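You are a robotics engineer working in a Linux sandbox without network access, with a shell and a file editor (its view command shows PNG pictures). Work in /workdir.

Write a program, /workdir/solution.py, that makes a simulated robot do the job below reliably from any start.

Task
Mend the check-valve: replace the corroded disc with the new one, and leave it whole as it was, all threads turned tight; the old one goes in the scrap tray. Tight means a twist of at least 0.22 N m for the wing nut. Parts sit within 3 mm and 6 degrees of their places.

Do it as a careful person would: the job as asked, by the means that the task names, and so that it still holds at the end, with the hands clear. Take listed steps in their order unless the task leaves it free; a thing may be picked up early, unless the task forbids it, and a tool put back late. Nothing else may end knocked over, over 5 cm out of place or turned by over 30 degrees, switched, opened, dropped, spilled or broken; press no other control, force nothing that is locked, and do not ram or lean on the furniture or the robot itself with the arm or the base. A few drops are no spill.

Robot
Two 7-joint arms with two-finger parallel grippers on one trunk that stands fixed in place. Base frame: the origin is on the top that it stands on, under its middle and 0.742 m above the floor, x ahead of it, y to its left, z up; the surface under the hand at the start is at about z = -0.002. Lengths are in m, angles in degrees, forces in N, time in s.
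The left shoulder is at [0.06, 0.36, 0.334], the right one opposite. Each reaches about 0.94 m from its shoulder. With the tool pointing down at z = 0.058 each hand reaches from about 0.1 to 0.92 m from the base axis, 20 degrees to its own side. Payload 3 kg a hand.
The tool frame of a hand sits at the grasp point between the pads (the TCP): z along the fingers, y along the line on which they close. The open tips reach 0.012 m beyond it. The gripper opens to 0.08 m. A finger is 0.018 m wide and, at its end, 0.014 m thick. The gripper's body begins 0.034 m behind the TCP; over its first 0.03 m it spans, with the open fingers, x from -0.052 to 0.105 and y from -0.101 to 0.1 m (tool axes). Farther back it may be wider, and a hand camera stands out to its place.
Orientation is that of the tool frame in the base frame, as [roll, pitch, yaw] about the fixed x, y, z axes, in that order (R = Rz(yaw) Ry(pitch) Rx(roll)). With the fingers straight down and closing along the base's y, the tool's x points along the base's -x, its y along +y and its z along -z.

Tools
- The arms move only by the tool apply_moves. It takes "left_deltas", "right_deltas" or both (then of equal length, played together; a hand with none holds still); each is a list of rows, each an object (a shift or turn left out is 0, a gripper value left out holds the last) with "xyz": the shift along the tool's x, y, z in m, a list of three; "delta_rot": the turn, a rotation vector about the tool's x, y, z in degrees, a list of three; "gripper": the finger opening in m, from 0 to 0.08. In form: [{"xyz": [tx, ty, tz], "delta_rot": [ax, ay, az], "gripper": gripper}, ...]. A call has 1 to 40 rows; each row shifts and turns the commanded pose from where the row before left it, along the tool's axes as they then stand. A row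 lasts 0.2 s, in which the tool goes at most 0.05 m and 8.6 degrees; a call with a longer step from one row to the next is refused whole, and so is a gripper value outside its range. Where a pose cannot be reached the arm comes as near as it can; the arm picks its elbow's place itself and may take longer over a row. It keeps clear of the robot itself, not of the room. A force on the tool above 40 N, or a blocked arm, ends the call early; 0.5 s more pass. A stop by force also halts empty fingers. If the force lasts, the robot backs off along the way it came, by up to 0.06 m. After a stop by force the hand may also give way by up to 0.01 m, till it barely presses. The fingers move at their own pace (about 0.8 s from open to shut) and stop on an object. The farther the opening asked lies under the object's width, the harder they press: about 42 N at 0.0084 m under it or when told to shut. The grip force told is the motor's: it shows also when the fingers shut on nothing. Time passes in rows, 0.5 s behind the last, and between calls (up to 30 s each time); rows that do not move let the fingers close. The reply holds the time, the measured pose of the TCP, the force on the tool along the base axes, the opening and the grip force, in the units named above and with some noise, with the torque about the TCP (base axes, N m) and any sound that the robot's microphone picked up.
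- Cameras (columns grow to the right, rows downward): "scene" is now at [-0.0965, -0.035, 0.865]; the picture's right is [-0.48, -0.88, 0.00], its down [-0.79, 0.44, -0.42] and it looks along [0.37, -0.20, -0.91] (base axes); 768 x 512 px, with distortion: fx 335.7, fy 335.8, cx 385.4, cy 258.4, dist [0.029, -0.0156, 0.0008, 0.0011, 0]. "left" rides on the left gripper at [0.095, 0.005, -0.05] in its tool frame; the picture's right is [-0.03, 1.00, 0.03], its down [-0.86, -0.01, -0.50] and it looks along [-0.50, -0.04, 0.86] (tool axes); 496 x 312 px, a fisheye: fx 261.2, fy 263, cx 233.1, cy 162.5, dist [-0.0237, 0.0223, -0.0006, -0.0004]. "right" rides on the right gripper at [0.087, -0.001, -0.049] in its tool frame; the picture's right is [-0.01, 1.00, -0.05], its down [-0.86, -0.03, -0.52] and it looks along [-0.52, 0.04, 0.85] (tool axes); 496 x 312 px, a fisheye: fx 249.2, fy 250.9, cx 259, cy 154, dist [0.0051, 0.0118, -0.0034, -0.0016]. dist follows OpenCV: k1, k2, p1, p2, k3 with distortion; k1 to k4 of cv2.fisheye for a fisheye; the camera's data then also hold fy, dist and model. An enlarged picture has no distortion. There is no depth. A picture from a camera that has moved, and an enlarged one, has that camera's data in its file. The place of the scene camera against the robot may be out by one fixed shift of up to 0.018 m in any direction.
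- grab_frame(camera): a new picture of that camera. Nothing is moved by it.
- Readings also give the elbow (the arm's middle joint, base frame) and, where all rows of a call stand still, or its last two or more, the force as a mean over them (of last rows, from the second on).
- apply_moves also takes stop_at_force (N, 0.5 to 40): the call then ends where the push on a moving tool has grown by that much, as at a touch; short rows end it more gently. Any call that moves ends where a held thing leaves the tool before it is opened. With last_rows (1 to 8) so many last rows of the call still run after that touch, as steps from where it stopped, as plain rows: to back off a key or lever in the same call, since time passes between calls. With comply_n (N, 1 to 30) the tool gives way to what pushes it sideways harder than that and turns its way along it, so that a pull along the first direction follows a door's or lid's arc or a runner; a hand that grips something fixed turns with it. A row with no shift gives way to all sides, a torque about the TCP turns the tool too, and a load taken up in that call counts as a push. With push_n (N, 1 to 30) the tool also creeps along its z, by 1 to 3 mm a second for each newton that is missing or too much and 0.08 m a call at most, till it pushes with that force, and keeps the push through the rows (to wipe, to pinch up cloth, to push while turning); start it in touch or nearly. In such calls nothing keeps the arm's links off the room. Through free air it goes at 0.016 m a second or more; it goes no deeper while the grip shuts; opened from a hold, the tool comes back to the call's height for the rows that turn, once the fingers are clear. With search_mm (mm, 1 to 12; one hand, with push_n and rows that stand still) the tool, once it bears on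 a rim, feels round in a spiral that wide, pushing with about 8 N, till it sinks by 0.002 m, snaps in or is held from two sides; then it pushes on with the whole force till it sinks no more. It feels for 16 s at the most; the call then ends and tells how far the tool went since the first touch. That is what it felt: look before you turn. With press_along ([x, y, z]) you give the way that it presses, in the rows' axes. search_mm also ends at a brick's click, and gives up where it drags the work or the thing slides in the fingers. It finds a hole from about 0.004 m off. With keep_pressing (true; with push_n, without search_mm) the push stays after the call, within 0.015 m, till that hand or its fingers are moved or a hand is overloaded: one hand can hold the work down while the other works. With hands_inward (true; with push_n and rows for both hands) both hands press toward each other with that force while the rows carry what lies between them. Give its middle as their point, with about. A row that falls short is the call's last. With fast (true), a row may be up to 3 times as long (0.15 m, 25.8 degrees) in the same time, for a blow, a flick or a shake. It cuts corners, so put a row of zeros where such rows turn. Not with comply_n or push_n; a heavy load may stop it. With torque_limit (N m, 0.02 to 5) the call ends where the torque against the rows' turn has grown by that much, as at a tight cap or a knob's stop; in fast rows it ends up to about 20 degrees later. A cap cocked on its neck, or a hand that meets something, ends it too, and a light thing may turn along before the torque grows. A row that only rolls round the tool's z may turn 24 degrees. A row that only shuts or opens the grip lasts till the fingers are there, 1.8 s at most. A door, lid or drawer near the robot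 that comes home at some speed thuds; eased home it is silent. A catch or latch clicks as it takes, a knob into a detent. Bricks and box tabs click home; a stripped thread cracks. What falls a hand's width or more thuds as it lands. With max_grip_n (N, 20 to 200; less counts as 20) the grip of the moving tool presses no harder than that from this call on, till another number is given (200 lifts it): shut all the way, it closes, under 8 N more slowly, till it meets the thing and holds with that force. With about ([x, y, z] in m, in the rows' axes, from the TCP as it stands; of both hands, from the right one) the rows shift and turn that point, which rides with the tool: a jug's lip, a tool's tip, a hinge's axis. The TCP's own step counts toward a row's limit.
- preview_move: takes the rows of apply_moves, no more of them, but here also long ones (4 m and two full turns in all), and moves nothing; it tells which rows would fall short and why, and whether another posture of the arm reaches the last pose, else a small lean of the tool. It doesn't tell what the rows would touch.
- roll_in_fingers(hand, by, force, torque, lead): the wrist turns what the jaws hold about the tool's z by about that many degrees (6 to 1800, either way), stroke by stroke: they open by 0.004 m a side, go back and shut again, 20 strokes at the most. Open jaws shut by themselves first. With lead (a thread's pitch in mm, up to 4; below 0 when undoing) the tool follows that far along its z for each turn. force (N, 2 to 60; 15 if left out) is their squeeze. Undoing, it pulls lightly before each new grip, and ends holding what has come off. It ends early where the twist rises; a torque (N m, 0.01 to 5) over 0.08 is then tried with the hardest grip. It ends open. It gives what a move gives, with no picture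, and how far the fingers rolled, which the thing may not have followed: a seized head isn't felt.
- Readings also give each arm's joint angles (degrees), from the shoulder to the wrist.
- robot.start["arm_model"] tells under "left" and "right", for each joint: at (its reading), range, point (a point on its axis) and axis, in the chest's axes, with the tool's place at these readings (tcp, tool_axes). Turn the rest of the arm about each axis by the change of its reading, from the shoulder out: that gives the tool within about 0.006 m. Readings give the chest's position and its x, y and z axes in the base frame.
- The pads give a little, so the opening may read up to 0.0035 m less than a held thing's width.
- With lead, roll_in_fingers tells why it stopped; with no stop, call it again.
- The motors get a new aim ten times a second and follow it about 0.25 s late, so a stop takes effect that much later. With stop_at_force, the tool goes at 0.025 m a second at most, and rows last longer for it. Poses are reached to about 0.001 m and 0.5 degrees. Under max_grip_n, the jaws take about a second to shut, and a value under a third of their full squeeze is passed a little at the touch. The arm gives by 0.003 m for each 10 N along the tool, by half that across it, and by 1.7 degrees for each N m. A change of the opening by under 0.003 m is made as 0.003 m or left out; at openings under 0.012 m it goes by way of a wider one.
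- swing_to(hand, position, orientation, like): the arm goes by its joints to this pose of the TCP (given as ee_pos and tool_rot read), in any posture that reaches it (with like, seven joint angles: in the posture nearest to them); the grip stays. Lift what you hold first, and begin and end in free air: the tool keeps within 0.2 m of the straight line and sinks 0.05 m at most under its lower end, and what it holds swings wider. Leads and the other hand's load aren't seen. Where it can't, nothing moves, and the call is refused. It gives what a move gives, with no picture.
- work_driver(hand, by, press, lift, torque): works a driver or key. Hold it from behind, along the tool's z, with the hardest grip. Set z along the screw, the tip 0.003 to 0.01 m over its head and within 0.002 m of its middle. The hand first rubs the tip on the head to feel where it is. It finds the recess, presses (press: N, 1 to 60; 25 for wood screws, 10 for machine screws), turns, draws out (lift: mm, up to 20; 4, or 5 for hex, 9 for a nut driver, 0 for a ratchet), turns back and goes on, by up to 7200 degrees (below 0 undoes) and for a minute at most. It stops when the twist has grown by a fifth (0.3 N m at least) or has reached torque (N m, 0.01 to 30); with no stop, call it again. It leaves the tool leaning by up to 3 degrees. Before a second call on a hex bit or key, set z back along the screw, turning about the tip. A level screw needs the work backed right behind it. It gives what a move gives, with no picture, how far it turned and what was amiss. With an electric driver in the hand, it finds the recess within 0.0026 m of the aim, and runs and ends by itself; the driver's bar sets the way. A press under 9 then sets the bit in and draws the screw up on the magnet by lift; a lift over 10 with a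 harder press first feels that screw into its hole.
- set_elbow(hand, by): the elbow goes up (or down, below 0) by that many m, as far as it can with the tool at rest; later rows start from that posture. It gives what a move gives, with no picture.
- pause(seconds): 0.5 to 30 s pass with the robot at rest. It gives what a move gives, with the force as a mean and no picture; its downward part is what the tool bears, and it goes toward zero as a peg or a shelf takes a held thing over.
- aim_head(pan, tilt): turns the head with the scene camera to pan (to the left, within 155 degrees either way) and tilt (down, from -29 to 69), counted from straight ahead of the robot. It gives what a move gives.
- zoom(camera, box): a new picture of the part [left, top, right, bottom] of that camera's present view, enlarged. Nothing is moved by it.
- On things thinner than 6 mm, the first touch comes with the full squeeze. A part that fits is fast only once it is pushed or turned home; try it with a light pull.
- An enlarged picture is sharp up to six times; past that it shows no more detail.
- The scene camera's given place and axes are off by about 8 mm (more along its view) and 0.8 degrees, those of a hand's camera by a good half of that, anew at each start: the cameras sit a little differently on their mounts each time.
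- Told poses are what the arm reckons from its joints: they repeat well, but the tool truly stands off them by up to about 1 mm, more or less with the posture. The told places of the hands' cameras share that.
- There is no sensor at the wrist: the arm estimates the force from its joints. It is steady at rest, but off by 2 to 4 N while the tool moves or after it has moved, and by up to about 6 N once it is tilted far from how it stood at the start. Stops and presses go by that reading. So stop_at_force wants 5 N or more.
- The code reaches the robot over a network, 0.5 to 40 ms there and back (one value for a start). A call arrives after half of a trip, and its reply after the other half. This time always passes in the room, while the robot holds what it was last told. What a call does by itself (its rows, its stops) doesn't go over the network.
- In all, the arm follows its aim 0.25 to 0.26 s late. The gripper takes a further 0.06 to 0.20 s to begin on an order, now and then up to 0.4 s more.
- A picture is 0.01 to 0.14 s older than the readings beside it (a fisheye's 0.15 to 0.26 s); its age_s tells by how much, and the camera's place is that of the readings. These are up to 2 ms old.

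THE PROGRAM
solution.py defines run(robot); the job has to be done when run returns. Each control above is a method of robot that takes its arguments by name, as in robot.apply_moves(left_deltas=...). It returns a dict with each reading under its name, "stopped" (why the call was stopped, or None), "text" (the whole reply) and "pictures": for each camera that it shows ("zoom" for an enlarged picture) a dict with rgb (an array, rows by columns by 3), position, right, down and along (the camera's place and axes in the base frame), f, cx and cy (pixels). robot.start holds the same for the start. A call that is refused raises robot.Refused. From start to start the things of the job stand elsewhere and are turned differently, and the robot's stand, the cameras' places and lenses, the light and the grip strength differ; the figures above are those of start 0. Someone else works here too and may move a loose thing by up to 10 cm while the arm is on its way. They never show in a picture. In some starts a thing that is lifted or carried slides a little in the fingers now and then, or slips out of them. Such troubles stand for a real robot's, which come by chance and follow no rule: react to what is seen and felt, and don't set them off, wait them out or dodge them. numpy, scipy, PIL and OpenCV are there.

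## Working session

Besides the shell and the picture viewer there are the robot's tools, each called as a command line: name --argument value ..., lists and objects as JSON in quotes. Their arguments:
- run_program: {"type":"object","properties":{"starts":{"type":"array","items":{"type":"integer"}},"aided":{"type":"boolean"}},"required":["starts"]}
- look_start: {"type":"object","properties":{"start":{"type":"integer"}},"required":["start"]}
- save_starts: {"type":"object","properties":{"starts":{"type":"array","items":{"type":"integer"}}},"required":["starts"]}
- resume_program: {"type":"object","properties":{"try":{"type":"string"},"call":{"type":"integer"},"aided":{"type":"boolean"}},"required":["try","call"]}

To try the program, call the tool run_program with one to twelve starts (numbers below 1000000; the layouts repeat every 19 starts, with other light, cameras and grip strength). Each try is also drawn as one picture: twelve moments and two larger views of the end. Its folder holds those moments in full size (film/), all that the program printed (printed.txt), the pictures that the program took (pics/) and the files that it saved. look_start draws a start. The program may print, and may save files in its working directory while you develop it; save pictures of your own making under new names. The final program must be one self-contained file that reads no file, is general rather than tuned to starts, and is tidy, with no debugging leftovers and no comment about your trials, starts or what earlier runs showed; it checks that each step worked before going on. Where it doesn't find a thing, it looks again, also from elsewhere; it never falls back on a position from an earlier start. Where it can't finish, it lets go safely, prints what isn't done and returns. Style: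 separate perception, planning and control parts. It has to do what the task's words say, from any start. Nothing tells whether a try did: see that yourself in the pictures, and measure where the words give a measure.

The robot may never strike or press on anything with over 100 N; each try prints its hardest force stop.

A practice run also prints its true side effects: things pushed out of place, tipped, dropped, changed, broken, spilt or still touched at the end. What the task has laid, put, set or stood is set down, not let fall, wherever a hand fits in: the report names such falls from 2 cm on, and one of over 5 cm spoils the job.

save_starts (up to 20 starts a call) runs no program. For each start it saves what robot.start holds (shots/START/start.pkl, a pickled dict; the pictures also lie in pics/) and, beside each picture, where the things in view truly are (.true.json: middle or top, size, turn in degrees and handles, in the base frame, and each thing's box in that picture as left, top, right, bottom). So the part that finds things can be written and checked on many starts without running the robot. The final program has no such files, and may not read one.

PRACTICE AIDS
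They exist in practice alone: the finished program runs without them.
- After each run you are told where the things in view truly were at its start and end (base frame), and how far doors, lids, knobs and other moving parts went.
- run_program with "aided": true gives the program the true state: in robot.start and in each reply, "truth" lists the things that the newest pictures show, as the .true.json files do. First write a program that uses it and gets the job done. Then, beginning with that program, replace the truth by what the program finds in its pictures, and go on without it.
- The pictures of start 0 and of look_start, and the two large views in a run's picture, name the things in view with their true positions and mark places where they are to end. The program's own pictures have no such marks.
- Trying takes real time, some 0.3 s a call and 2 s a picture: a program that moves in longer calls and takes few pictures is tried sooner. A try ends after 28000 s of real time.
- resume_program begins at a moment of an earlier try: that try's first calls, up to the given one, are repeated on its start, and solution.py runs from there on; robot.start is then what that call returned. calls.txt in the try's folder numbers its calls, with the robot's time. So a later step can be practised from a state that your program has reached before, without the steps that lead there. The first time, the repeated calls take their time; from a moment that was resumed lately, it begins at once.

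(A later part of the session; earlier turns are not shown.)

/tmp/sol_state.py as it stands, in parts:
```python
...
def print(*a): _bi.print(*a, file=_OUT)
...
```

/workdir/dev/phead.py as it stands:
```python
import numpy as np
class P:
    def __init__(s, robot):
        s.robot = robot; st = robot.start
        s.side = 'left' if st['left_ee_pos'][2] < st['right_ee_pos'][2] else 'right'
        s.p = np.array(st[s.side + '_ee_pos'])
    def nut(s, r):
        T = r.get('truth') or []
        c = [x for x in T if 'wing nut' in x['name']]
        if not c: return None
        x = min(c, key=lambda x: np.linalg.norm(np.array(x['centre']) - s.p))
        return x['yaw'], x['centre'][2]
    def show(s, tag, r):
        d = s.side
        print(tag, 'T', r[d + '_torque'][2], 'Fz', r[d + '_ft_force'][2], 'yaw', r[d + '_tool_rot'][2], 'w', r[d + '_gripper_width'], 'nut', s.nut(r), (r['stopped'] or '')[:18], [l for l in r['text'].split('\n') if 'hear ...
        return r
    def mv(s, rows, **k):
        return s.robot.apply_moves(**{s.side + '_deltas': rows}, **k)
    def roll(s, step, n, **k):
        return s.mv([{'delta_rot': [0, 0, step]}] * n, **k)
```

resume_program --try "042_start60" --call 85 --aided true

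```text
start 60: the program ran to its end; ended at 224 s after 24 calls; force stops 0; side effects: none; picture: runs/049_start60/film.png
truly, at the start (base frame, m): new disc middle [0.387, -0.114, 0.026], turned -1.0 degrees; valve bonnet middle [0.319, -0.259, 0.08], turned -88.0 degrees; wing nut middle [0.318, -0.204, 0.082], turned 104.0 degrees; wing nut middle [0.321, -0.313, 0.08], turned -88.0 degrees; scrap tray top [0.274, -0.417, -0.005], turned -96.0 degrees; valve leaflet middle [0.542, -0.25, 0.116], turned -89.0 degrees; scrap tray middle [0.274, -0.417, 0.006], turned -96.0 degrees; clamping nut middle [0.243, -0.668, -0.001], turned -79.0 degrees; channel plate middle [0.435, -0.775, 0.007], turned -86.0 degrees
truly, at the end (base frame, m): new disc middle [0.387, -0.114, 0.026], turned -1.0 degrees; valve bonnet middle [0.319, -0.259, 0.08], turned -88.0 degrees; wing nut middle [0.258, -0.069, 0.002], turned 160.0 degrees; wing nut middle [0.321, -0.314, 0.08], turned 136.0 degrees; scrap tray top [0.274, -0.417, -0.005], turned -96.0 degrees; scrap tray middle [0.274, -0.417, 0.006], turned -96.0 degrees; valve leaflet middle [0.542, -0.25, 0.116], turned -89.0 degrees
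start T -0.16 Fz 0.4 yaw 91.0 w 0.0151 nut (-88.0, 0.08)  
on 0 T -0.09 Fz 0.7 yaw 83.2 w 0.0151 nut (-96.0, 0.08)  
on 1 T -0.14 Fz 0.6 yaw 75.3 w 0.0151 nut (-104.0, 0.08)  
on 2 T -0.08 Fz -0.6 yaw 67.5 w 0.0151 nut (-111.0, 0.08)  
on 3 T -0.01 Fz 1.4 yaw 59.4 w 0.0149 nut (-112.0, 0.08)  
on 4 T -0.15 Fz 0.4 yaw 51.0 w 0.0143 nut (-112.0, 0.08)  
on 5 T -0.01 Fz 1.4 yaw 43.4 w 0.014 nut (-114.0, 0.08)  
on 6 T 0.17 Fz 1.1 yaw 35.5 w 0.0143 nut (-120.0, 0.08)  
on 7 T 0.2 Fz -0.6 yaw 27.4 w 0.0143 nut (-126.0, 0.08)  
on 8 T 0.34 Fz 1.4 yaw 19.5 w 0.0143 nut (-132.0, 0.08)  
on 9 T 0.38 Fz 0.3 yaw 11.6 w 0.0146 nut (-139.0, 0.08)  
on 10 T 0.44 Fz 1.3 yaw 3.8 w 0.0146 nut (-146.0, 0.08)  
on 11 T 0.39 Fz 0.5 yaw -4.1 w 0.0149 nut (-153.0, 0.08)  
on 12 T 0.44 Fz 0.8 yaw -11.8 w 0.0149 nut (-161.0, 0.08)  
on 13 T 0.53 Fz 1.2 yaw -19.8 w 0.0151 nut (-168.0, 0.08)  
on 14 T 0.74 Fz 0.2 yaw -27.4 w 0.0151 nut (-175.0, 0.08)  
on 15 T 1.03 Fz 1.0 yaw -35.1 w 0.0151 nut (177.0, 0.08)  
on 16 T 1.28 Fz 0.6 yaw -42.9 w 0.0154 nut (170.0, 0.08)  
on 17 T 1.01 Fz 1.8 yaw -50.6 w 0.0154 nut (162.0, 0.08)  
on 18 T 1.2 Fz 0.4 yaw -58.5 w 0.0157 nut (155.0, 0.08)  
on 19 T 1.21 Fz 0.6 yaw -66.5 w 0.0167 nut (149.0, 0.08)  
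on 20 T 1.29 Fz 0.0 yaw -74.2 w 0.0175 nut (143.0, 0.08)  
on 21 T 1.33 Fz 1.2 yaw -82.3 w 0.0186 nut (137.0, 0.08)  
open T -0.17 Fz 0.4 yaw -84.9 w 0.0397 nut (136.0, 0.08)
```

```bash
cd /workdir && for d in runs/041_* runs/042_* runs/039_start49 runs/038_start42; do echo $d $(grep "torque grew" $d/debug.txt | tail -1 | sed 's/ *\[\([0-9]*\)\].*/\1/'); done; cat dev/phead.py - > solution.py <<'E'
def run(robot):
    p = P(robot)
    def brief(r): return f"{r[p.side + '_torque'][2]:.2f}@{p.nut(r)[0]:.0f}"
    r = p.show('start', p.mv([{}])); print('grip', r[p.side + '_grip_force'])
    p.show('tight', p.roll(7, 27, torque_limit=1.0))
    print('on', *[brief(p.roll(2, 2)) for k in range(3)])
    print('off', *[brief(p.roll(-5, 2)) for k in range(16)])
    p.show('open', p.mv([{'gripper': 0.032}, {}]))
E
```

```text
runs/041_start57 335
runs/041_start58 302
runs/041_start60 413
runs/041_start70 296
runs/041_start71 310
runs/041_start73 299
runs/041_start75 274
runs/041_start76 377
runs/042_start60 315
runs/042_start61 328
runs/042_start64 295
runs/039_start49 337
runs/038_start42 312
```

resume_program --try "042_start60" --call 314 --aided true

```text
start 60: the program ran to its end; ended at 820 s after 22 calls; force stops 0; side effects: none; picture: runs/050_start60/film.png
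truly, at the start (base frame, m): new disc middle [0.387, -0.114, 0.026], turned -1.0 degrees; valve bonnet middle [0.319, -0.259, 0.08], turned -88.0 degrees; wing nut middle [0.318, -0.204, 0.082], turned 104.0 degrees; wing nut middle [0.321, -0.313, 0.08], turned -88.0 degrees; scrap tray top [0.274, -0.417, -0.005], turned -96.0 degrees; valve leaflet middle [0.542, -0.25, 0.116], turned -89.0 degrees; scrap tray middle [0.274, -0.417, 0.006], turned -96.0 degrees; clamping nut middle [0.243, -0.668, -0.001], turned -79.0 degrees; channel plate middle [0.435, -0.775, 0.007], turned -86.0 degrees
truly, at the end (base frame, m): valve bonnet middle [0.319, -0.259, 0.08], turned -88.0 degrees; wing nut middle [0.318, -0.204, 0.081], turned -121.0 degrees; wing nut middle [0.321, -0.313, 0.08], turned -123.0 degrees; corroded disc middle [0.295, -0.418, 0.03], turned -74.0 degrees; scrap tray top [0.274, -0.417, -0.005], turned -96.0 degrees; valve leaflet middle [0.542, -0.25, 0.116], turned -89.0 degrees; scrap tray middle [0.274, -0.417, 0.006], turned -96.0 degrees; copper ring middle [0.214, 0.181, 0.01], turned -41.0 degrees; ring peg middle [0.214, 0.181, 0.002], turned -41.0 degrees
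start T -0.17 Fz 1.4 yaw 121.1 w 0.0151 nut (-59.0, 0.081)  
grip 43.1
tight T 0.58 Fz -0.3 yaw -58.1 w 0.0149 nut (153.0, 0.08) stopped in row 27  
on 1.58@153 1.56@153 2.04@153
off 0.82@153 -0.09@153 -0.17@153 -0.12@154 -0.11@154 0.01@154 -0.12@154 -0.43@158 -0.60@168 -0.49@178 -0.48@-171 -0.38@-161 -0.14@-151 -0.30@-141 -0.25@-131 -0.18@-121
open T 0.0 Fz 0.4 yaw 89.2 w 0.0324 nut (-121.0, 0.081)
```

resume_program --try "041_start57" --call 334 --aided true

```text
start 57: the program ran to its end; ended at 871 s after 22 calls; force stops 0; side effects: none; picture: runs/051_start57/film.png
truly, at the start (base frame, m): new disc middle [0.186, -0.095, 0.034], turned 173.0 degrees; valve bonnet middle [0.259, -0.235, 0.089], turned -91.0 degrees; wing nut middle [0.26, -0.179, 0.09], turned -91.0 degrees; wing nut middle [0.258, -0.292, 0.09], turned -91.0 degrees; scrap tray top [0.23, -0.443, 0.002], turned -66.0 degrees; valve leaflet middle [0.469, -0.331, 0.129], turned -86.0 degrees; scrap tray middle [0.23, -0.443, 0.013], turned -66.0 degrees; clamping nut middle [0.158, -0.654, 0.006], turned -129.0 degrees; channel plate middle [0.353, -0.792, 0.011], turned -96.0 degrees; plate rest middle [0.205, -0.754, 0.005], turned -68.0 degrees; channel plate middle [0.216, -0.791, 0.015], turned -91.0 degrees
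truly, at the end (base frame, m): new disc middle [0.259, -0.236, 0.062], turned 172.0 degrees; valve bonnet middle [0.259, -0.236, 0.089], turned -91.0 degrees; wing nut middle [0.26, -0.179, 0.091], turned 54.0 degrees; wing nut middle [0.258, -0.292, 0.09], turned -88.0 degrees; corroded disc middle [0.247, -0.417, 0.038], turned -1.0 degrees; scrap tray top [0.23, -0.443, 0.002], turned -66.0 degrees; valve leaflet middle [0.469, -0.331, 0.129], turned -86.0 degrees; scrap tray middle [0.23, -0.443, 0.013], turned -66.0 degrees; cap nut middle [0.275, 0.224, 0.028], turned -118.0 degrees; copper ring middle [0.193, 0.24, 0.015], turned -116.0 degrees; ring peg middle [0.193, 0.24, 0.008], turned -116.0 degrees
start T 0.03 Fz 2.6 yaw 175.6 w 0.0155 nut (-5.0, 0.09)  
grip 40.2
tight T 0.46 Fz 1.9 yaw 119.9 w 0.0155 nut (-27.0, 0.09) stopped in row 9 ( 
on 1.48@-28 1.54@-28 1.74@-28
off 0.91@-28 0.01@-27 -0.21@-27 -0.30@-27 -0.15@-27 0.06@-27 -0.29@-27 -0.62@-26 -0.64@-16 -0.38@-5 -0.36@5 -0.37@15 -0.26@26 -0.18@36 -0.19@46 -0.20@54
open T -0.05 Fz -0.1 yaw -95.3 w 0.032 nut (54.0, 0.091)
```

resume_program --try "041_start76" --call 376 --aided true

```text
start 76: the program ran to its end; ended at 964 s after 22 calls; force stops 1, the hardest at 40 N; side effects: none; picture: runs/052_start76/film.png
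truly, at the start (base frame, m): new disc middle [0.186, -0.095, 0.034], turned 173.0 degrees; valve bonnet middle [0.259, -0.235, 0.089], turned -91.0 degrees; wing nut middle [0.26, -0.179, 0.09], turned -91.0 degrees; wing nut middle [0.258, -0.292, 0.09], turned -91.0 degrees; scrap tray top [0.23, -0.443, 0.002], turned -66.0 degrees; valve leaflet middle [0.469, -0.331, 0.129], turned -86.0 degrees; scrap tray middle [0.23, -0.443, 0.013], turned -66.0 degrees
truly, at the end (base frame, m): valve bonnet middle [0.26, -0.235, 0.089], turned -91.0 degrees; wing nut middle [0.258, -0.292, 0.09], turned -118.0 degrees; corroded disc middle [0.254, -0.419, 0.038], turned 3.0 degrees; scrap tray top [0.23, -0.443, 0.002], turned -66.0 degrees; valve leaflet middle [0.469, -0.331, 0.129], turned -86.0 degrees; scrap tray middle [0.23, -0.443, 0.013], turned -66.0 degrees; cap nut middle [0.275, 0.224, 0.028], turned -118.0 degrees; copper ring middle [0.193, 0.24, 0.015], turned -116.0 degrees; ring peg middle [0.193, 0.24, 0.008], turned -116.0 degrees
start T -0.27 Fz 1.4 yaw 63.8 w 0.0156 nut (64.0, 0.091)  
grip 43.4
tight T 0.26 Fz 1.6 yaw -56.1 w 0.0156 nut (-24.0, 0.09) stopped in row 18  
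on 1.10@-24 1.51@-24 1.87@-24
off 0.78@-24 -0.15@-24 -0.44@-24 -0.39@-23 -0.26@-23 0.06@-23 -0.22@-23 -0.60@-21 -0.71@-11 -0.63@-1 -0.51@9 -0.58@19 -0.47@30 -0.65@40 -0.54@50 -0.51@60
open T -0.27 Fz 2.3 yaw 91.4 w 0.0321 nut (60.0, 0.091)
```

resume_program --try "041_start73" --call 298 --aided true

```text
start 73: the program ran to its end; ended at 754 s after 22 calls; force stops 0; side effects: none; picture: runs/053_start73/film.png
truly, at the start (base frame, m): new disc middle [0.39, -0.115, 0.034], turned -131.0 degrees; valve bonnet middle [0.374, -0.329, 0.091], turned -86.0 degrees; wing nut middle [0.37, -0.271, 0.093], turned 60.0 degrees; wing nut middle [0.378, -0.386, 0.091], turned -86.0 degrees; scrap tray top [0.345, -0.519, 0.001], turned -112.0 degrees; scrap tray middle [0.345, -0.519, 0.011], turned -112.0 degrees; valve leaflet middle [0.594, -0.436, 0.125], turned -81.0 degrees; clamping nut middle [0.293, -0.736, 0.006], turned -101.0 degrees; clamping nut middle [0.235, -0.743, 0.006], turned -86.0 degrees; channel plate middle [0.29, -0.854, 0.014], turned -87.0 degrees; channel plate middle [0.398, -0.875, 0.014], turned -98.0 degrees; channel plate middle [0.496, -0.864, 0.014], turned -73.0 degrees; plate rest middle [0.379, -0.878, 0.005], turned -64.0 degrees
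truly, at the end (base frame, m): new disc middle [0.374, -0.328, 0.062], turned -101.0 degrees; valve bonnet middle [0.375, -0.328, 0.09], turned -86.0 degrees; wing nut middle [0.37, -0.271, 0.092], turned 50.0 degrees; wing nut middle [0.378, -0.386, 0.091], turned 96.0 degrees; scrap tray top [0.345, -0.519, 0.001], turned -112.0 degrees; scrap tray middle [0.345, -0.519, 0.011], turned -112.0 degrees; valve leaflet middle [0.594, -0.436, 0.125], turned -81.0 degrees; injector leaflet middle [0.565, 0.386, 0.125], turned -90.0 degrees; nozzle middle [0.38, 0.256, 0.029], turned -127.0 degrees; cap nut middle [0.302, 0.219, 0.029], turned -110.0 degrees
start T -0.19 Fz 0.1 yaw -6.0 w 0.0159 nut (-5.0, 0.091)  
grip 36.0
tight T 0.27 Fz -0.4 yaw -57.0 w 0.0162 nut (-23.0, 0.091) stopped in row 9 ( 
on 1.40@-23 1.50@-23 1.46@-23
off 0.82@-23 -0.23@-23 -0.60@-23 -0.32@-23 -0.40@-23 -0.08@-23 -0.36@-23 -0.86@-23 -0.85@-14 -0.61@-3 -0.52@7 -0.55@17 -0.58@28 -0.48@38 -0.31@48 -0.45@50
open T -0.23 Fz 0.3 yaw 82.2 w 0.0316 nut (50.0, 0.092)
```

```bash
cd /workdir && grep -A3 "== take_off" runs/041_start57/debug.txt | cut -c1-150; cat dev/phead.py - > solution.py <<'E'
from scipy.spatial.transform import Rotation as Ro
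def run(robot):
    p = P(robot)
    def brief(r): return f"{r[p.side + '_torque'][2]:.2f}@{p.nut(r)[0]:.0f}"
    def curve():
        out = []; n = 0
        for k in range(18):
            r = p.roll(4, 2); out.append(brief(r)); n += 8
            if r[p.side + '_torque'][2] > 1.3: break
        print('on', *out)
        r = p.show('open', p.mv([{'gripper': 0.036}, {}, {'xyz': [0, 0, -0.03]}, {'xyz': [0, 0, -0.03]}]))
        print([(x['name'], x['centre'], x['tilt'], x.get('foot_top_z')) for x in r['truth'] if 'wing' in x['name'] or 'bonnet' in x['name']])
        return n
    r0 = p.show('start', p.mv([{}]))
    curve()
    r = p.mv([{}])
    d = (r[p.side + '_tool_rot'][2] - r0[p.side + '_tool_rot'][2] + 180) % 360 - 180
    r = p.roll(d / 8, 8)
    R = Ro.from_euler('xyz', r[p.side + '_tool_rot'], degrees=True).as_matrix()
    sh = np.array([-0.0020, -0.1133, 0]); p.p = p.p + sh
    p.mv([{'xyz': (sh @ R / 4).tolist()}] * 4 + [{}] + [{'xyz': [0, 0, 0.01]}] * 6 + [{}, {'gripper': 0}])
    p.show('second', p.mv([{}]))
    curve()
E
```

```text
[33] 72s == take_off wing nut left
[35] 83s stud h 0.23 (was 0.00) yaw -0 dyaw -0 sup 0.82 err [0.1 0.6 0.7] yaw -0.1 tilt 0.0/0 #16
[37] 88s twist -1 -90 dz -0.6 h 0.5 w 14.8 F [-1.6 -4.5 -0.5] T -0.13 err [0.2 0.7 0.9] yaw 21.5 tilt 0.0/0
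[42] 98s stud h 0.29 (was 0.46) yaw 45 dyaw -21 sup 0.84 err [0.1 0.5 0.8] yaw 0.1 tilt 0.0/0 #17
--
[95] 224s == take_off wing nut left
[97] 228s stud h 0.21 (was 0.00) yaw -0 dyaw -0 sup 0.80 err [-0.1  0.3  0.7] yaw -0.1 tilt 0.0/0 #22
[99] 234s twist -1 -90 dz -0.4 h 0.4 w 15.5 F [-0.6 -0.3 -2.7] T -0.02 err [ 0.1  0.4 -0.1] yaw 0.1 tilt 0.0/0
[104] 244s stud h 0.50 (was 0.43) yaw 63 dyaw -0 sup 0.83 err [ 0.1  0.5 -0. ] yaw 0.7 tilt 0.0/0 #23
```

resume_program --try "041_start57" --call 36 --aided true

```text
start 57: the program ran to its end; ended at 121 s after 32 calls; force stops 0; side effects: none; picture: runs/054_start57/film.png
truly, at the start (base frame, m): new disc middle [0.186, -0.095, 0.034], turned 173.0 degrees; valve bonnet middle [0.259, -0.235, 0.089], turned -91.0 degrees; wing nut middle [0.26, -0.179, 0.09], turned -91.0 degrees; wing nut middle [0.258, -0.292, 0.09], turned -91.0 degrees; scrap tray top [0.23, -0.443, 0.002], turned -66.0 degrees; valve leaflet middle [0.469, -0.331, 0.129], turned -86.0 degrees; scrap tray middle [0.23, -0.443, 0.013], turned -66.0 degrees; clamping nut middle [0.158, -0.654, 0.006], turned -129.0 degrees; channel plate middle [0.353, -0.792, 0.011], turned -96.0 degrees; plate rest middle [0.205, -0.754, 0.005], turned -68.0 degrees; channel plate middle [0.216, -0.791, 0.015], turned -91.0 degrees
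truly, at the end (base frame, m): new disc middle [0.186, -0.095, 0.034], turned 173.0 degrees; valve bonnet middle [0.259, -0.235, 0.089], turned -91.0 degrees; wing nut middle [0.26, -0.179, 0.09], turned -150.0 degrees; wing nut middle [0.258, -0.292, 0.09], turned -155.0 degrees; scrap tray top [0.23, -0.443, 0.002], turned -66.0 degrees; scrap tray middle [0.23, -0.443, 0.013], turned -66.0 degrees; valve leaflet middle [0.469, -0.331, 0.129], turned -86.0 degrees; clamping nut middle [0.1, -0.655, 0.006], turned -121.0 degrees
start T -0.01 Fz 0.3 yaw 88.9 w 0.0155 nut (-91.0, 0.09)  
on 0.11@-91 -0.14@-91 0.20@-92 0.25@-97 0.27@-103 0.33@-108 0.58@-114 0.70@-121 0.62@-129 0.89@-136 1.15@-143 1.40@-150
open T -0.06 Fz 0.6 yaw -7.1 w 0.036 nut (-150.0, 0.09)  
[('valve bonnet', [0.259, -0.235, 0.089], 0, [0.067, 0.111]), ('wing nut', [0.26, -0.179, 0.09], 0, [0.079, 0.101]), ('wing nut', [0.258, -0.292, 0.09], 0, [0.079, 0.102])]
second T 0.08 Fz 2.1 yaw 88.8 w 0.0155 nut (-91.0, 0.09)  
on -0.01@-91 -0.07@-91 0.22@-91 0.48@-92 0.41@-100 0.61@-107 0.67@-113 0.81@-121 0.85@-128 1.05@-135 1.06@-142 1.30@-150 1.42@-155
open T -0.01 Fz 0.2 yaw -15.2 w 0.0364 nut (-155.0, 0.09)  
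[('valve bonnet', [0.259, -0.235, 0.089], 0, [0.067, 0.111]), ('wing nut', [0.26, -0.179, 0.09], 0, [0.079, 0.101]), ('wing nut', [0.258, -0.292, 0.09], 0, [0.079, 0.101])]
```

```bash
cd /workdir && grep -A60 "== tighten" runs/041_start57/debug.txt | cut -c1-130 | head -24; cat >> dev/phead.py <<'E'
    def curve(s, step, n, stop=1.3):
        out = []; old = None
        for k in range(n):
            r = s.roll(step / 2, 2); T = r['truth']
            x = min([x for x in T if 'wing nut' in x['name']], key=lambda x: np.linalg.norm(np.array(x['centre']) - s.p))
            b = [x for x in T if 'bonnet' in x['name']]
            z = [[round(v * 1e3) for v in (t['foot_top_z'][0], t['centre'][2], t['foot_top_z'][1])] for t in [x] + b]
            out.append(f"{r[s.side + '_torque'][2]:.2f}@{x['yaw']:.0f}" + (str(z).replace(' ', '') if z != old else '')); old = z
            if r[s.side + '_torque'][2] > stop and step > 0: break
        print('on' if step > 0 else 'off', *out)
E
cat dev/phead.py - > solution.py <<'E'
def run(robot):
    p = P(robot)
    if robot.start['clock'] < 200:
        p.curve(-8, 12); p.curve(8, 26)
    else:
        p.curve(8, 12); p.curve(-8, 28)
E
```

```text
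[297] 754s == tighten wing nut left
[299] 761s stud h 0.71 (was 1.13) yaw 56 dyaw 0 sup 0.83 err [0.2 0.4 0.2] yaw 0.7 tilt 0.0/0 #56
[301] 770s twist 1 90 dz 0.6 h 0.1 w 15.5 F [ 3.  -2.6  0.1] T -0.01 err [0.1 0.4 0.6] yaw 1.0 tilt 0.0/0
[306] 782s stud h -0.15 (was 0.11) yaw 63 dyaw 0 sup 0.82 err [0.2 0.4 0.3] yaw 0.1 tilt 0.0/0 #57
   [308] apply_moves stopped in row 15 (left hand): the torque grew by the amount asked; is now the measured one
[308] 789s twist 1 -1 dz 0.0 h 0.0 w 14.8 F [-0.8 -2.4  0.2] T 0.08 err [0.1 0.4 0.5] yaw -28.7 tilt 0.0/0
[311] 792s stud h -0.04 (was 0.00) yaw 3 dyaw 29 sup 0.84 err [-0.2  0.5  0.5] yaw 0.4 tilt 0.0/0 #58
[311] 792s == tighten wing nut left
[313] 796s stud h 0.77 (was 0.85) yaw 63 dyaw 0 sup 0.83 err [0.1 0.3 0.3] yaw 0.6 tilt 0.0/0 #59
[315] 809s twist 1 89 dz 0.4 h 0.2 w 14.8 F [-0.9 -0.1  0.8] T 0.18 err [0.2 0.7 0.7] yaw -29.6 tilt 0.0/0
[319] 818s stud h 0.29 (was 0.16) yaw -83 dyaw 29 sup 0.83 err [0.1 0.3 0.8] yaw -0.2 tilt 0.0/0 #60
   [321] apply_moves stopped in row 8 (left hand): the torque grew by the amount asked; is now the measured one
[321] 825s twist 1 -82 dz 0.0 h 0.2 w 14.8 F [-0.4 -0.4  0.3] T 0.03 err [0.2 0.7 0.6] yaw -27.9 tilt 0.0/0
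[324] 828s stud h 0.11 (was 0.16) yaw 86 dyaw 28 sup 0.81 err [0.  0.4 0.6] yaw 0.2 tilt 0.0/0 #61
[324] 828s == tighten wing nut left
[326] 831s stud h 0.14 (was -0.04) yaw 4 dyaw 0 sup 0.82 err [-0.1  0.3  0.6] yaw 0.6 tilt 0.0/0 #62
   [328] apply_moves stopped in row 7 (left hand): the torque grew by the amount asked; is now the measured one
[328] 837s twist 1 1 dz 0.0 h 0.0 w 15.1 F [ 1.1 -0.7  0.7] T 0.24 err [0.1 0.4 0.5] yaw -30.7 tilt 0.0/0
[331] 839s stud h 0.08 (was 0.03) yaw 3 dyaw 31 sup 0.84 err [-0.3  0.5  0.6] yaw 0.2 tilt 0.0/0 #63
[331] 839s == tighten wing nut left
[333] 845s stud h 0.20 (was 0.11) yaw 87 dyaw 0 sup 0.83 err [0.2 0.1 0.7] yaw 0.7 tilt 0.0/0 #64
   [335] apply_moves stopped in row 9 (left hand): the torque grew by the amount asked; is now the measured one
[335] 852s twist 1 -60 dz 0.0 h 0.0 w 15.1 F [-0.6 -0.2  1.2] T 0.11 err [0.2 0.7 0.5] yaw -31.0 tilt 0.0/0
[338] 854s stud h 0.23 (was 0.02) yaw 67 dyaw 31 sup 0.83 err [-0.1  0.4  0.7] yaw -0.3 tilt 0.0/0 #65
```

resume_program --try "041_start57" --call 36 --aided true

```text
start 57: the program ran to its end; ended at 119 s after 36 calls; force stops 0; side effects: nv nut is still touched; picture: runs/055_start57/film.png
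truly, at the start (base frame, m): new disc middle [0.186, -0.095, 0.034], turned 173.0 degrees; valve bonnet middle [0.259, -0.235, 0.089], turned -91.0 degrees; wing nut middle [0.26, -0.179, 0.09], turned -91.0 degrees; wing nut middle [0.258, -0.292, 0.09], turned -91.0 degrees; scrap tray top [0.23, -0.443, 0.002], turned -66.0 degrees; valve leaflet middle [0.469, -0.331, 0.129], turned -86.0 degrees; scrap tray middle [0.23, -0.443, 0.013], turned -66.0 degrees; clamping nut middle [0.158, -0.654, 0.006], turned -129.0 degrees; channel plate middle [0.353, -0.792, 0.011], turned -96.0 degrees; plate rest middle [0.205, -0.754, 0.005], turned -68.0 degrees; channel plate middle [0.216, -0.791, 0.015], turned -91.0 degrees
truly, at the end (base frame, m): new disc middle [0.186, -0.095, 0.034], turned 173.0 degrees; valve bonnet middle [0.259, -0.235, 0.089], turned -91.0 degrees; wing nut middle [0.26, -0.179, 0.09], turned -150.0 degrees; wing nut middle [0.258, -0.292, 0.09], turned -91.0 degrees; scrap tray top [0.23, -0.443, 0.002], turned -66.0 degrees; valve leaflet middle [0.469, -0.331, 0.129], turned -86.0 degrees; scrap tray middle [0.23, -0.443, 0.013], turned -66.0 degrees; cap nut middle [0.275, 0.224, 0.028], turned -118.0 degrees; copper ring middle [0.193, 0.24, 0.015], turned -116.0 degrees; ring peg middle [0.193, 0.24, 0.008], turned -116.0 degrees
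off -0.04@-91[[79,90,102],[67,89,111]] -0.04@-91 -0.19@-90 0.00@-82 -0.03@-74 -0.07@-66 -0.03@-58 -0.05@-50 0.01@-42 -0.03@-34 -0.02@-26[[79,91,102],[67,89,111]] -0.13@-18
on 0.01@-26[[79,91,102],[67,89,111]] -0.01@-34[[79,90,102],[67,89,111]] 0.02@-42 -0.10@-50 0.04@-58 0.14@-66 0.05@-74 -0.03@-82 0.14@-89 0.27@-95 0.30@-101 0.23@-104[[79,90,101],[67,89,111]] 0.16@-104 0.17@-104 0.09@-104 -0.11@-104 0.29@-104 0.43@-108 0.54@-115 0.74@-122 0.86@-129 0.83@-136 1.05@-143 1.34@-150
```

resume_program --try "041_start57" --call 334 --aided true

```text
start 57: the program ran to its end; ended at 879 s after 36 calls; force stops 0; side effects: nv nut is still touched; picture: runs/056_start57/film.png
truly, at the start (base frame, m): new disc middle [0.186, -0.095, 0.034], turned 173.0 degrees; valve bonnet middle [0.259, -0.235, 0.089], turned -91.0 degrees; wing nut middle [0.26, -0.179, 0.09], turned -91.0 degrees; wing nut middle [0.258, -0.292, 0.09], turned -91.0 degrees; scrap tray top [0.23, -0.443, 0.002], turned -66.0 degrees; valve leaflet middle [0.469, -0.331, 0.129], turned -86.0 degrees; scrap tray middle [0.23, -0.443, 0.013], turned -66.0 degrees; clamping nut middle [0.158, -0.654, 0.006], turned -129.0 degrees; channel plate middle [0.353, -0.792, 0.011], turned -96.0 degrees; plate rest middle [0.205, -0.754, 0.005], turned -68.0 degrees; channel plate middle [0.216, -0.791, 0.015], turned -91.0 degrees
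truly, at the end (base frame, m): valve bonnet middle [0.259, -0.236, 0.089], turned -91.0 degrees; wing nut middle [0.26, -0.179, 0.091], turned 55.0 degrees; wing nut middle [0.258, -0.292, 0.09], turned -88.0 degrees; corroded disc middle [0.247, -0.417, 0.038], turned -1.0 degrees; scrap tray top [0.23, -0.443, 0.002], turned -66.0 degrees; valve leaflet middle [0.469, -0.331, 0.129], turned -86.0 degrees; scrap tray middle [0.23, -0.443, 0.013], turned -66.0 degrees; cap nut middle [0.275, 0.224, 0.028], turned -118.0 degrees
on 0.06@-5[[79,90,102],[67,89,111]] -0.13@-5 0.09@-5 0.41@-5 0.45@-13 0.45@-20 0.46@-27 1.73@-28
off 0.42@-27[[79,90,102],[67,89,111]] 0.08@-27 -0.47@-27 -0.27@-27 -0.18@-27 -0.19@-27 0.05@-27 -0.28@-27 -0.53@-27 -0.59@-21 -0.57@-13 -0.36@-5 -0.37@3 -0.34@12 -0.29@20 -0.16@28 -0.23@37 -0.19@45[[79,91,102],[67,89,111]] -0.10@53[[79,91,102],[67,89,112]] -0.07@54 -0.07@54 -0.10@54 0.05@54 -0.07@54 0.00@54 -0.08@55 0.01@55 0.01@55
```

```bash
cd /workdir && python3 - <<'E'
import pickle
L=pickle.load(open('runs/041_start57/log.pkl','rb'))
for i in (307,320): print(i,L[i][2]['left_ee_pos'],L[i][2]['left_tool_rot'],L[i][2]['left_joint angles'])
E
cat >> dev/phead.py <<'E'
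    def grip(s, pos, mid=120):
        from scipy.spatial.transform import Rotation as Ro
        r = s.mv([{'gripper': 0.034}, {'xyz': [0, 0, -0.03]}, {'xyz': [0, 0, -0.02]}, {}])
        def shift(r, goal, n):
            R = Ro.from_euler('xyz', r[s.side + '_tool_rot'], degrees=True).as_matrix()
            return s.mv([{'xyz': ((goal - r[s.side + '_ee_pos']) @ R / n).tolist()}] * n + [{}])
        s.p = np.array(pos); r = shift(r, s.p + [0, 0, .05], 4)
        want = (s.nut(r)[0] - mid + 90) % 180 - 90 + mid
        now = (r[s.side + '_tool_rot'][2] + 90) % 360 - 90
        r = s.mv([{'delta_rot': [0, 0, (now - want) / 14]}] * 14 + [{}])
        shift(r, s.p, 4); s.mv([{'gripper': 0}])
        print('grip', pos[1])
E
```

```text
307 [0.2581, -0.2918, 0.0929] [-179.9, -0.1, 152.2] [82.2, 41.1, -10.4, 95.6, 10.0, 44.2, 39.2]
320 [0.2599, -0.1789, 0.094] [179.8, 0.1, -174.3] [77.1, 26.2, -7.2, 121.7, 5.6, 32.6, 71.5]
```

```bash
cd /workdir && cat dev/phead.py - > solution.py <<'E'
def run(robot):
    p = P(robot); N1, N2 = [0.2599, -0.1789, 0.093], [0.2581, -0.2918, 0.093]
    p.curve(8, 20, 0.5)
    p.grip(N2, 60); p.curve(-8, 12)
    p.grip(N1); p.curve(8, 22, 0.5)
    p.grip(N1); p.curve(8, 22, 0.5)
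    p.grip(N2); p.curve(8, 22, 1.1)
    p.grip(N1); p.curve(8, 22, 1.1)
E
```

```text
(no output)
```

resume_program --try "041_start57" --call 307 --aided true

```text
start 57: the program ran to its end; ended at 895 s after 94 calls; force stops 0; side effects: nv nut is still touched; picture: runs/057_start57/film.png
truly, at the start (base frame, m): new disc middle [0.186, -0.095, 0.034], turned 173.0 degrees; valve bonnet middle [0.259, -0.235, 0.089], turned -91.0 degrees; wing nut middle [0.26, -0.179, 0.09], turned -91.0 degrees; wing nut middle [0.258, -0.292, 0.09], turned -91.0 degrees; scrap tray top [0.23, -0.443, 0.002], turned -66.0 degrees; valve leaflet middle [0.469, -0.331, 0.129], turned -86.0 degrees; scrap tray middle [0.23, -0.443, 0.013], turned -66.0 degrees; clamping nut middle [0.158, -0.654, 0.006], turned -129.0 degrees; channel plate middle [0.353, -0.792, 0.011], turned -96.0 degrees; plate rest middle [0.205, -0.754, 0.005], turned -68.0 degrees; channel plate middle [0.216, -0.791, 0.015], turned -91.0 degrees
truly, at the end (base frame, m): new disc middle [0.259, -0.236, 0.062], turned 172.0 degrees; valve bonnet middle [0.259, -0.236, 0.089], turned -91.0 degrees; wing nut middle [0.26, -0.179, 0.09], turned -28.0 degrees; wing nut middle [0.258, -0.292, 0.09], turned -77.0 degrees; corroded disc middle [0.247, -0.417, 0.038], turned -1.0 degrees; scrap tray top [0.23, -0.443, 0.002], turned -66.0 degrees; valve leaflet middle [0.469, -0.331, 0.129], turned -86.0 degrees; scrap tray middle [0.23, -0.443, 0.013], turned -66.0 degrees; cap nut middle [0.275, 0.224, 0.028], turned -118.0 degrees; copper ring middle [0.193, 0.24, 0.015], turned -116.0 degrees; ring peg middle [0.193, 0.24, 0.008], turned -116.0 degrees
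on -0.02@-36[[79,90,101],[67,89,112]] -0.08@-44[[79,90,101],[67,90,112]] 0.05@-52 -0.01@-60 0.02@-60 -0.12@-60 0.09@-61 0.22@-68 0.30@-73 0.35@-77 0.32@-84 0.44@-91 0.61@-98
grip -0.2918
off -0.15@-99[[79,90,101],[67,90,112]] 0.09@-99 -0.25@-99 -0.54@-98 -0.44@-91 -0.24@-83 -0.36@-75 -0.27@-66 -0.17@-58 -0.07@-50 -0.11@-41 -0.07@-33[[79,90,101],[67,89,112]]
grip -0.1789
on -0.02@143[[80,91,102],[67,89,112]] -0.02@135 0.03@127 -0.10@119 0.00@111 0.04@103[[79,91,102],[67,89,112]] -0.11@95 -0.10@87 -0.16@79 -0.09@71 -0.02@63[[79,91,102],[67,89,111]] 0.00@55 -0.21@47[[79,90,102],[67,89,111]] -0.04@39 -0.08@31 -0.16@23 -0.04@15 0.05@7 0.13@-1 0.10@-4 -0.15@-4 0.05@-4
grip -0.1789
on 0.10@-4[[79,90,102],[67,89,111]] -0.02@-4 0.16@-5 0.18@-11 0.32@-17 0.39@-21 0.65@-27
grip -0.2918
on 0.10@-33[[79,90,102],[67,89,111]] -0.08@-33 0.20@-33 0.26@-34 0.34@-41 0.49@-48 0.76@-55 0.88@-63[[79,90,101],[67,89,111]] 0.92@-70 1.19@-77
grip -0.1789
on 0.11@-27[[79,90,102],[67,89,111]] 0.01@-27 0.19@-27 0.44@-27 1.63@-28
```

```bash
cd /workdir && grep -A16 "== screw_on" runs/041_start57/debug.txt | grep -v "^\[.*held\|match" | cut -c1-140; cat dev/phead.py - > solution.py <<'E'
def run(robot):
    p = P(robot); N1, N2 = [0.2599, -0.1789, 0.093], [0.2581, -0.2918, 0.093]
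    for k in range(3): p.grip(N2, 30); p.roll(-10, 17)
    p.grip(N1); p.roll(10, 6); p.curve(8, 6, 1.9)
    p.grip(N1); p.curve(8, 20, 1.9)
E
```

```text
[208] 479s == screw_on wing nut left
   [217] apply_moves stopped in row 13 (left hand): the force on the tool changed by as much as was asked; now lies on the row's line, as fa
[217] 496s lowered, left 0.8 F [0.5 0.6 2. ]
   [218] apply_moves the left tool went since the first touch: [0.0, 0.0, -0.0002] stopped in row 2 (left hand): it sank and bears again, or
[218] 505s felt [ 0.1 -0.1  8.8] F [ 0.3 -0.5  1.4] err [0.4 0.5 0.2] yaw 0.5 tilt 0.7/0
[220] 512s tug False dz -4.0 F [ 1.  -5.2 -9.4] err [-0.3  0.7  0.4] yaw 0.6 tilt 0.7/0
[225] 523s stud h 7.91 (was 7.95) yaw 67 dyaw -0 sup 0.82 err [0.1 0.4 0.4] yaw 0.4 tilt 0.0/0 #49
[227] 529s twist 1 90 dz 0.3 h 7.3 w 15.5 F [0.  0.5 2.1] T 0.09 err [ 0.2  0.7 -0.2] yaw 1.4 tilt 0.0/0
[229] 536s twist 1 90 dz 0.5 h 6.7 w 15.5 F [-3.2 -1.2  1. ] T 0.03 err [0.2 0.7 0.1] yaw 1.3 tilt 0.0/0
[231] 543s twist 1 90 dz 0.6 h 6.0 w 15.5 F [-1.8 -2.8  3.2] T -0.05 err [0.2 0.7 0.5] yaw 1.3 tilt 0.0/0
[233] 550s twist 1 90 dz 0.5 h 5.4 w 15.5 F [-0.8  0.9  0.9] T -0.1 err [ 0.2  0.7 -0.1] yaw 1.7 tilt 0.0/0
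[235] 556s twist 1 90 dz 0.7 h 4.8 w 15.5 F [-2.4 -2.9  1.2] T 0.08 err [0.2 0.7 0.3] yaw 1.6 tilt 0.0/0
[237] 563s twist 1 90 dz 0.9 h 4.2 w 15.5 F [-3.  -1.5  3.6] T 0.02 err [0.2 0.7 0.7] yaw 1.6 tilt 0.0/0
[239] 570s twist 1 90 dz 0.4 h 3.5 w 15.5 F [-2.8  0.9  1.3] T 0.08 err [0.2 0.7 0. ] yaw 2.3 tilt 0.0/0
--
[252] 615s == screw_on wing nut left
   [262] apply_moves stopped in row 13 (left hand): the force on the tool changed by as much as was asked; now lies on the row's line, as fa
[262] 638s lowered, left 0.5 F [-0.5 -0.5  1.9]
   [263] apply_moves the left tool went since the first touch: [0.0, 0.0, -0.0001] stopped in row 2 (left hand): it sank and bears again, or
[263] 642s felt [ 0.7 -0.3  8.6] F [-0.7 -1.2  1.6] err [0.8 0.2 0.1] yaw 0.3 tilt 0.4/0
[265] 648s tug False dz -3.9 F [-2.5  0.8 -8.6] err [-0.7  1.   0.3] yaw 0.6 tilt 0.4/0
[270] 660s stud h 8.04 (was 7.76) yaw 64 dyaw 0 sup 0.80 err [0.2 0.5 0.5] yaw 0.7 tilt 0.0/0 #54
[272] 666s twist 1 90 dz 0.4 h 7.4 w 15.5 F [ 3.  -3.8  1.1] T -0.09 err [ 0.1  0.4 -0.1] yaw 1.1 tilt 0.0/0
[274] 673s twist 1 90 dz 0.7 h 6.8 w 15.5 F [ 1.5 -2.6  2.6] T -0.01 err [0.1 0.4 0.3] yaw 1.2 tilt 0.0/0
[276] 679s twist 1 90 dz 0.5 h 6.2 w 15.5 F [ 4.2 -2.9  1.5] T 0.0 err [0.1 0.4 0.6] yaw 1.8 tilt 0.0/0
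[278] 687s twist 1 90 dz 0.1 h 5.5 w 15.5 F [ 3.  -3.3  0.8] T -0.09 err [0.1 0.4 0. ] yaw 2.0 tilt 0.0/0
[280] 694s twist 1 90 dz -0.0 h 4.9 w 15.5 F [ 3.4 -4.5  1.1] T -0.03 err [0.1 0.4 0.4] yaw 2.9 tilt 0.0/0
[282] 701s twist 1 90 dz 0.7 h 4.3 w 15.5 F [ 2.8 -4.7  0.8] T 0.01 err [ 0.1  0.4 -0.2] yaw 4.3 tilt 0.0/0
[284] 709s twist 1 90 dz 0.7 h 3.7 w 15.5 F [ 2.5 -3.3  0.9] T 0.16 err [0.1 0.4 0.1] yaw 4.1 tilt 0.0/0
```

resume_program --try "041_start57" --call 36 --aided true

```text
start 57: the program ran to its end; ended at 164 s after 51 calls; force stops 0; side effects: nv nut is still touched; picture: runs/058_start57/film.png
truly, at the start (base frame, m): new disc middle [0.186, -0.095, 0.034], turned 173.0 degrees; valve bonnet middle [0.259, -0.235, 0.089], turned -91.0 degrees; wing nut middle [0.26, -0.179, 0.09], turned -91.0 degrees; wing nut middle [0.258, -0.292, 0.09], turned -91.0 degrees; scrap tray top [0.23, -0.443, 0.002], turned -66.0 degrees; valve leaflet middle [0.469, -0.331, 0.129], turned -86.0 degrees; scrap tray middle [0.23, -0.443, 0.013], turned -66.0 degrees; clamping nut middle [0.158, -0.654, 0.006], turned -129.0 degrees; channel plate middle [0.353, -0.792, 0.011], turned -96.0 degrees; plate rest middle [0.205, -0.754, 0.005], turned -68.0 degrees; channel plate middle [0.216, -0.791, 0.015], turned -91.0 degrees
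truly, at the end (base frame, m): new disc middle [0.186, -0.095, 0.034], turned 173.0 degrees; valve bonnet middle [0.26, -0.235, 0.09], turned -91.0 degrees; wing nut middle [0.26, -0.179, 0.09], turned 112.0 degrees; wing nut middle [0.258, -0.292, 0.091], turned -164.0 degrees; scrap tray top [0.23, -0.443, 0.002], turned -66.0 degrees; valve leaflet middle [0.469, -0.331, 0.129], turned -86.0 degrees; scrap tray middle [0.23, -0.443, 0.013], turned -66.0 degrees; cap nut middle [0.275, 0.224, 0.028], turned -118.0 degrees; copper ring middle [0.193, 0.24, 0.015], turned -116.0 degrees; ring peg middle [0.193, 0.24, 0.008], turned -116.0 degrees
grip -0.2918
grip -0.2918
grip -0.2918
grip -0.1789
on -0.06@-140[[79,90,101],[67,90,112]] 0.06@-144 0.12@-150 0.22@-157 0.25@-162 0.31@-168
grip -0.1789
on 0.03@-168[[79,90,101],[67,90,112]] -0.04@-168 0.24@-168 0.26@-169 0.37@-175 0.50@177 0.64@170 0.78@162 0.99@155 0.98@148 1.32@142 1.45@136 1.44@130 1.67@124 1.87@118 2.01@112
```

```bash
cd /workdir && cat > /tmp/e.py <<'E'
import pickle,sys,numpy as np,re
for d in sys.argv[1:]:
    L=pickle.load(open(f'runs/{d}/log.pkl','rb'))
    vy=[x for x in L[0][2]['truth'] if 'bonnet' in x['name']][0]['yaw']
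    idx=[i for i,(n,k,r) in enumerate(L) if 'search_mm' in k]
    for i in idx:
        side=[x for x in L[i][1] if 'deltas' in x][0].split('_')[0]
        p=np.array(L[i][2][side+'_ee_pos']); out=[]; old=None; tot=0
        for j in range(i,len(L)):
            c=[x for x in L[j][2].get('truth',[]) if 'wing nut' in x['name'] and np.linalg.norm((x['centre']-p)[:2])<.01]
            if not c: continue
            y=c[0]['yaw']
            if old is None: out.append(f"start rel {(y-vy)%360:.0f} z{c[0]['centre'][2]*1e3:.0f}")
            elif abs(y-old)>2:
                dd=(old-y+20)%360-20; tot+=dd; out.append(f"{tot:.0f}")
            else: continue
            old=y
        print(d,side,*out,f'end rel {(old-vy)%360:.0f}')
E
python3 /tmp/e.py 042_start60 041_start57 041_start76 041_start73
```

```text
042_start60 left start rel 98 z88 210 390 570 750 930 1110 1290 1470 1650 1830 2010 2168 2229 2234 end rel 24
042_start60 left start rel 287 z88 222 402 582 761 940 1120 1299 1478 1656 1835 2003 2181 2382 2482 end rel 325
041_start57 left start rel 105 z99 218 400 580 760 940 1120 1300 1481 1661 1842 2022 2203 2383 2528 2539 2558 end rel 67
041_start57 left start rel 88 z99 205 386 566 747 927 1108 1289 1469 1651 1831 2011 2192 2373 2546 2605 end rel 3
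041_start76 left start rel 100 z99 213 394 574 753 933 1113 1294 1474 1653 1833 2013 2193 2350 2465 2495 end rel 125
041_start76 left start rel 90 z99 206 387 568 748 928 1108 1288 1469 1649 1829 2009 2189 2369 2547 2637 end rel 333
041_start73 right start rel 98 z98 221 400 580 760 940 1120 1300 1480 1660 1809 1817 1827 end rel 71
041_start73 right start rel 248 z98 210 391 571 752 931 1112 1292 1472 1653 1830 1866 end rel 182
```

```bash
cd /workdir && cat dev/phead.py - > solution.py <<'E'
def run(robot):
    p = P(robot); N1, N2 = [0.2599, -0.1789, 0.093], [0.2581, -0.2918, 0.093]
    for k in range(3): p.grip(N2, 30); p.roll(-10, 17)
    p.grip(N1); p.curve(8, 20, 1.3)
    p.grip(N1); p.curve(8, 20, 1.3)
    for k in range(3): p.grip(N1, 30); p.roll(-10, 17)
    p.grip(N2); p.roll(10, 17)
    for k in range(3): p.grip(N2); p.curve(10, 17, 1.7)
E
```

```text
(no output)
```

resume_program --try "041_start57" --call 334 --aided true

```text
start 57: the program ran to its end; ended at 1041 s after 124 calls; force stops 0; side effects: nv nut is still touched; picture: runs/059_start57/film.png
truly, at the start (base frame, m): new disc middle [0.186, -0.095, 0.034], turned 173.0 degrees; valve bonnet middle [0.259, -0.235, 0.089], turned -91.0 degrees; wing nut middle [0.26, -0.179, 0.09], turned -91.0 degrees; wing nut middle [0.258, -0.292, 0.09], turned -91.0 degrees; scrap tray top [0.23, -0.443, 0.002], turned -66.0 degrees; valve leaflet middle [0.469, -0.331, 0.129], turned -86.0 degrees; scrap tray middle [0.23, -0.443, 0.013], turned -66.0 degrees; clamping nut middle [0.158, -0.654, 0.006], turned -129.0 degrees; channel plate middle [0.353, -0.792, 0.011], turned -96.0 degrees; plate rest middle [0.205, -0.754, 0.005], turned -68.0 degrees; channel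 plate middle [0.216, -0.791, 0.015], turned -91.0 degrees
truly, at the end (base frame, m): valve bonnet middle [0.259, -0.236, 0.09], turned -91.0 degrees; wing nut middle [0.26, -0.179, 0.092], turned 126.0 degrees; wing nut middle [0.258, -0.292, 0.09], turned 128.0 degrees; corroded disc middle [0.247, -0.417, 0.038], turned -1.0 degrees; scrap tray top [0.23, -0.443, 0.002], turned -66.0 degrees; scrap tray middle [0.23, -0.443, 0.013], turned -66.0 degrees; valve leaflet middle [0.469, -0.331, 0.129], turned -86.0 degrees; clamping nut middle [0.1, -0.655, 0.006], turned -121.0 degrees
grip -0.2918
grip -0.2918
grip -0.2918
grip -0.1789
on 0.03@-13[[79,90,101],[67,89,111]] -0.09@-21[[79,90,101],[67,89,112]] 0.19@-27[[79,90,101],[67,90,112]] 0.12@-27 -0.09@-27 0.27@-27 0.78@-27 1.78@-28
grip -0.1789
on 0.07@-27[[79,90,101],[67,90,112]] -0.08@-27 0.20@-27 0.38@-27 1.55@-28
grip -0.1789
grip -0.1789
grip -0.1789
grip -0.2918
grip -0.2918
on -0.10@117[[80,91,102],[67,89,111]] -0.09@107 -0.14@97 0.01@87[[79,91,102],[67,89,111]] -0.10@77 -0.12@67 -0.09@57 -0.03@47 -0.01@37 0.03@27[[79,90,102],[67,89,111]] 0.06@17 0.04@7 -0.02@-3 -0.18@-13 -0.11@-23 0.04@-33[[79,90,101],[67,89,112]] -0.02@-43[[79,90,101],[67,90,112]]
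grip -0.2918
on -0.14@-53[[79,90,101],[67,90,112]] -0.02@-63 0.05@-73 0.00@-83[[79,90,101],[67,90,113]] 0.14@-93 -0.01@-103 0.06@-110 -0.17@-110 0.09@-110 0.25@-118 0.17@-125 0.24@-132 0.28@-141 0.57@-150 0.46@-159 0.72@-169 0.95@-178
grip -0.2918
on -0.07@-179[[79,90,101],[67,90,113]] -0.08@-179 0.33@-179 0.84@177 1.03@168 1.23@159 1.55@152 1.54@145[[78,90,101],[67,90,113]] 1.58@136 1.98@128
```

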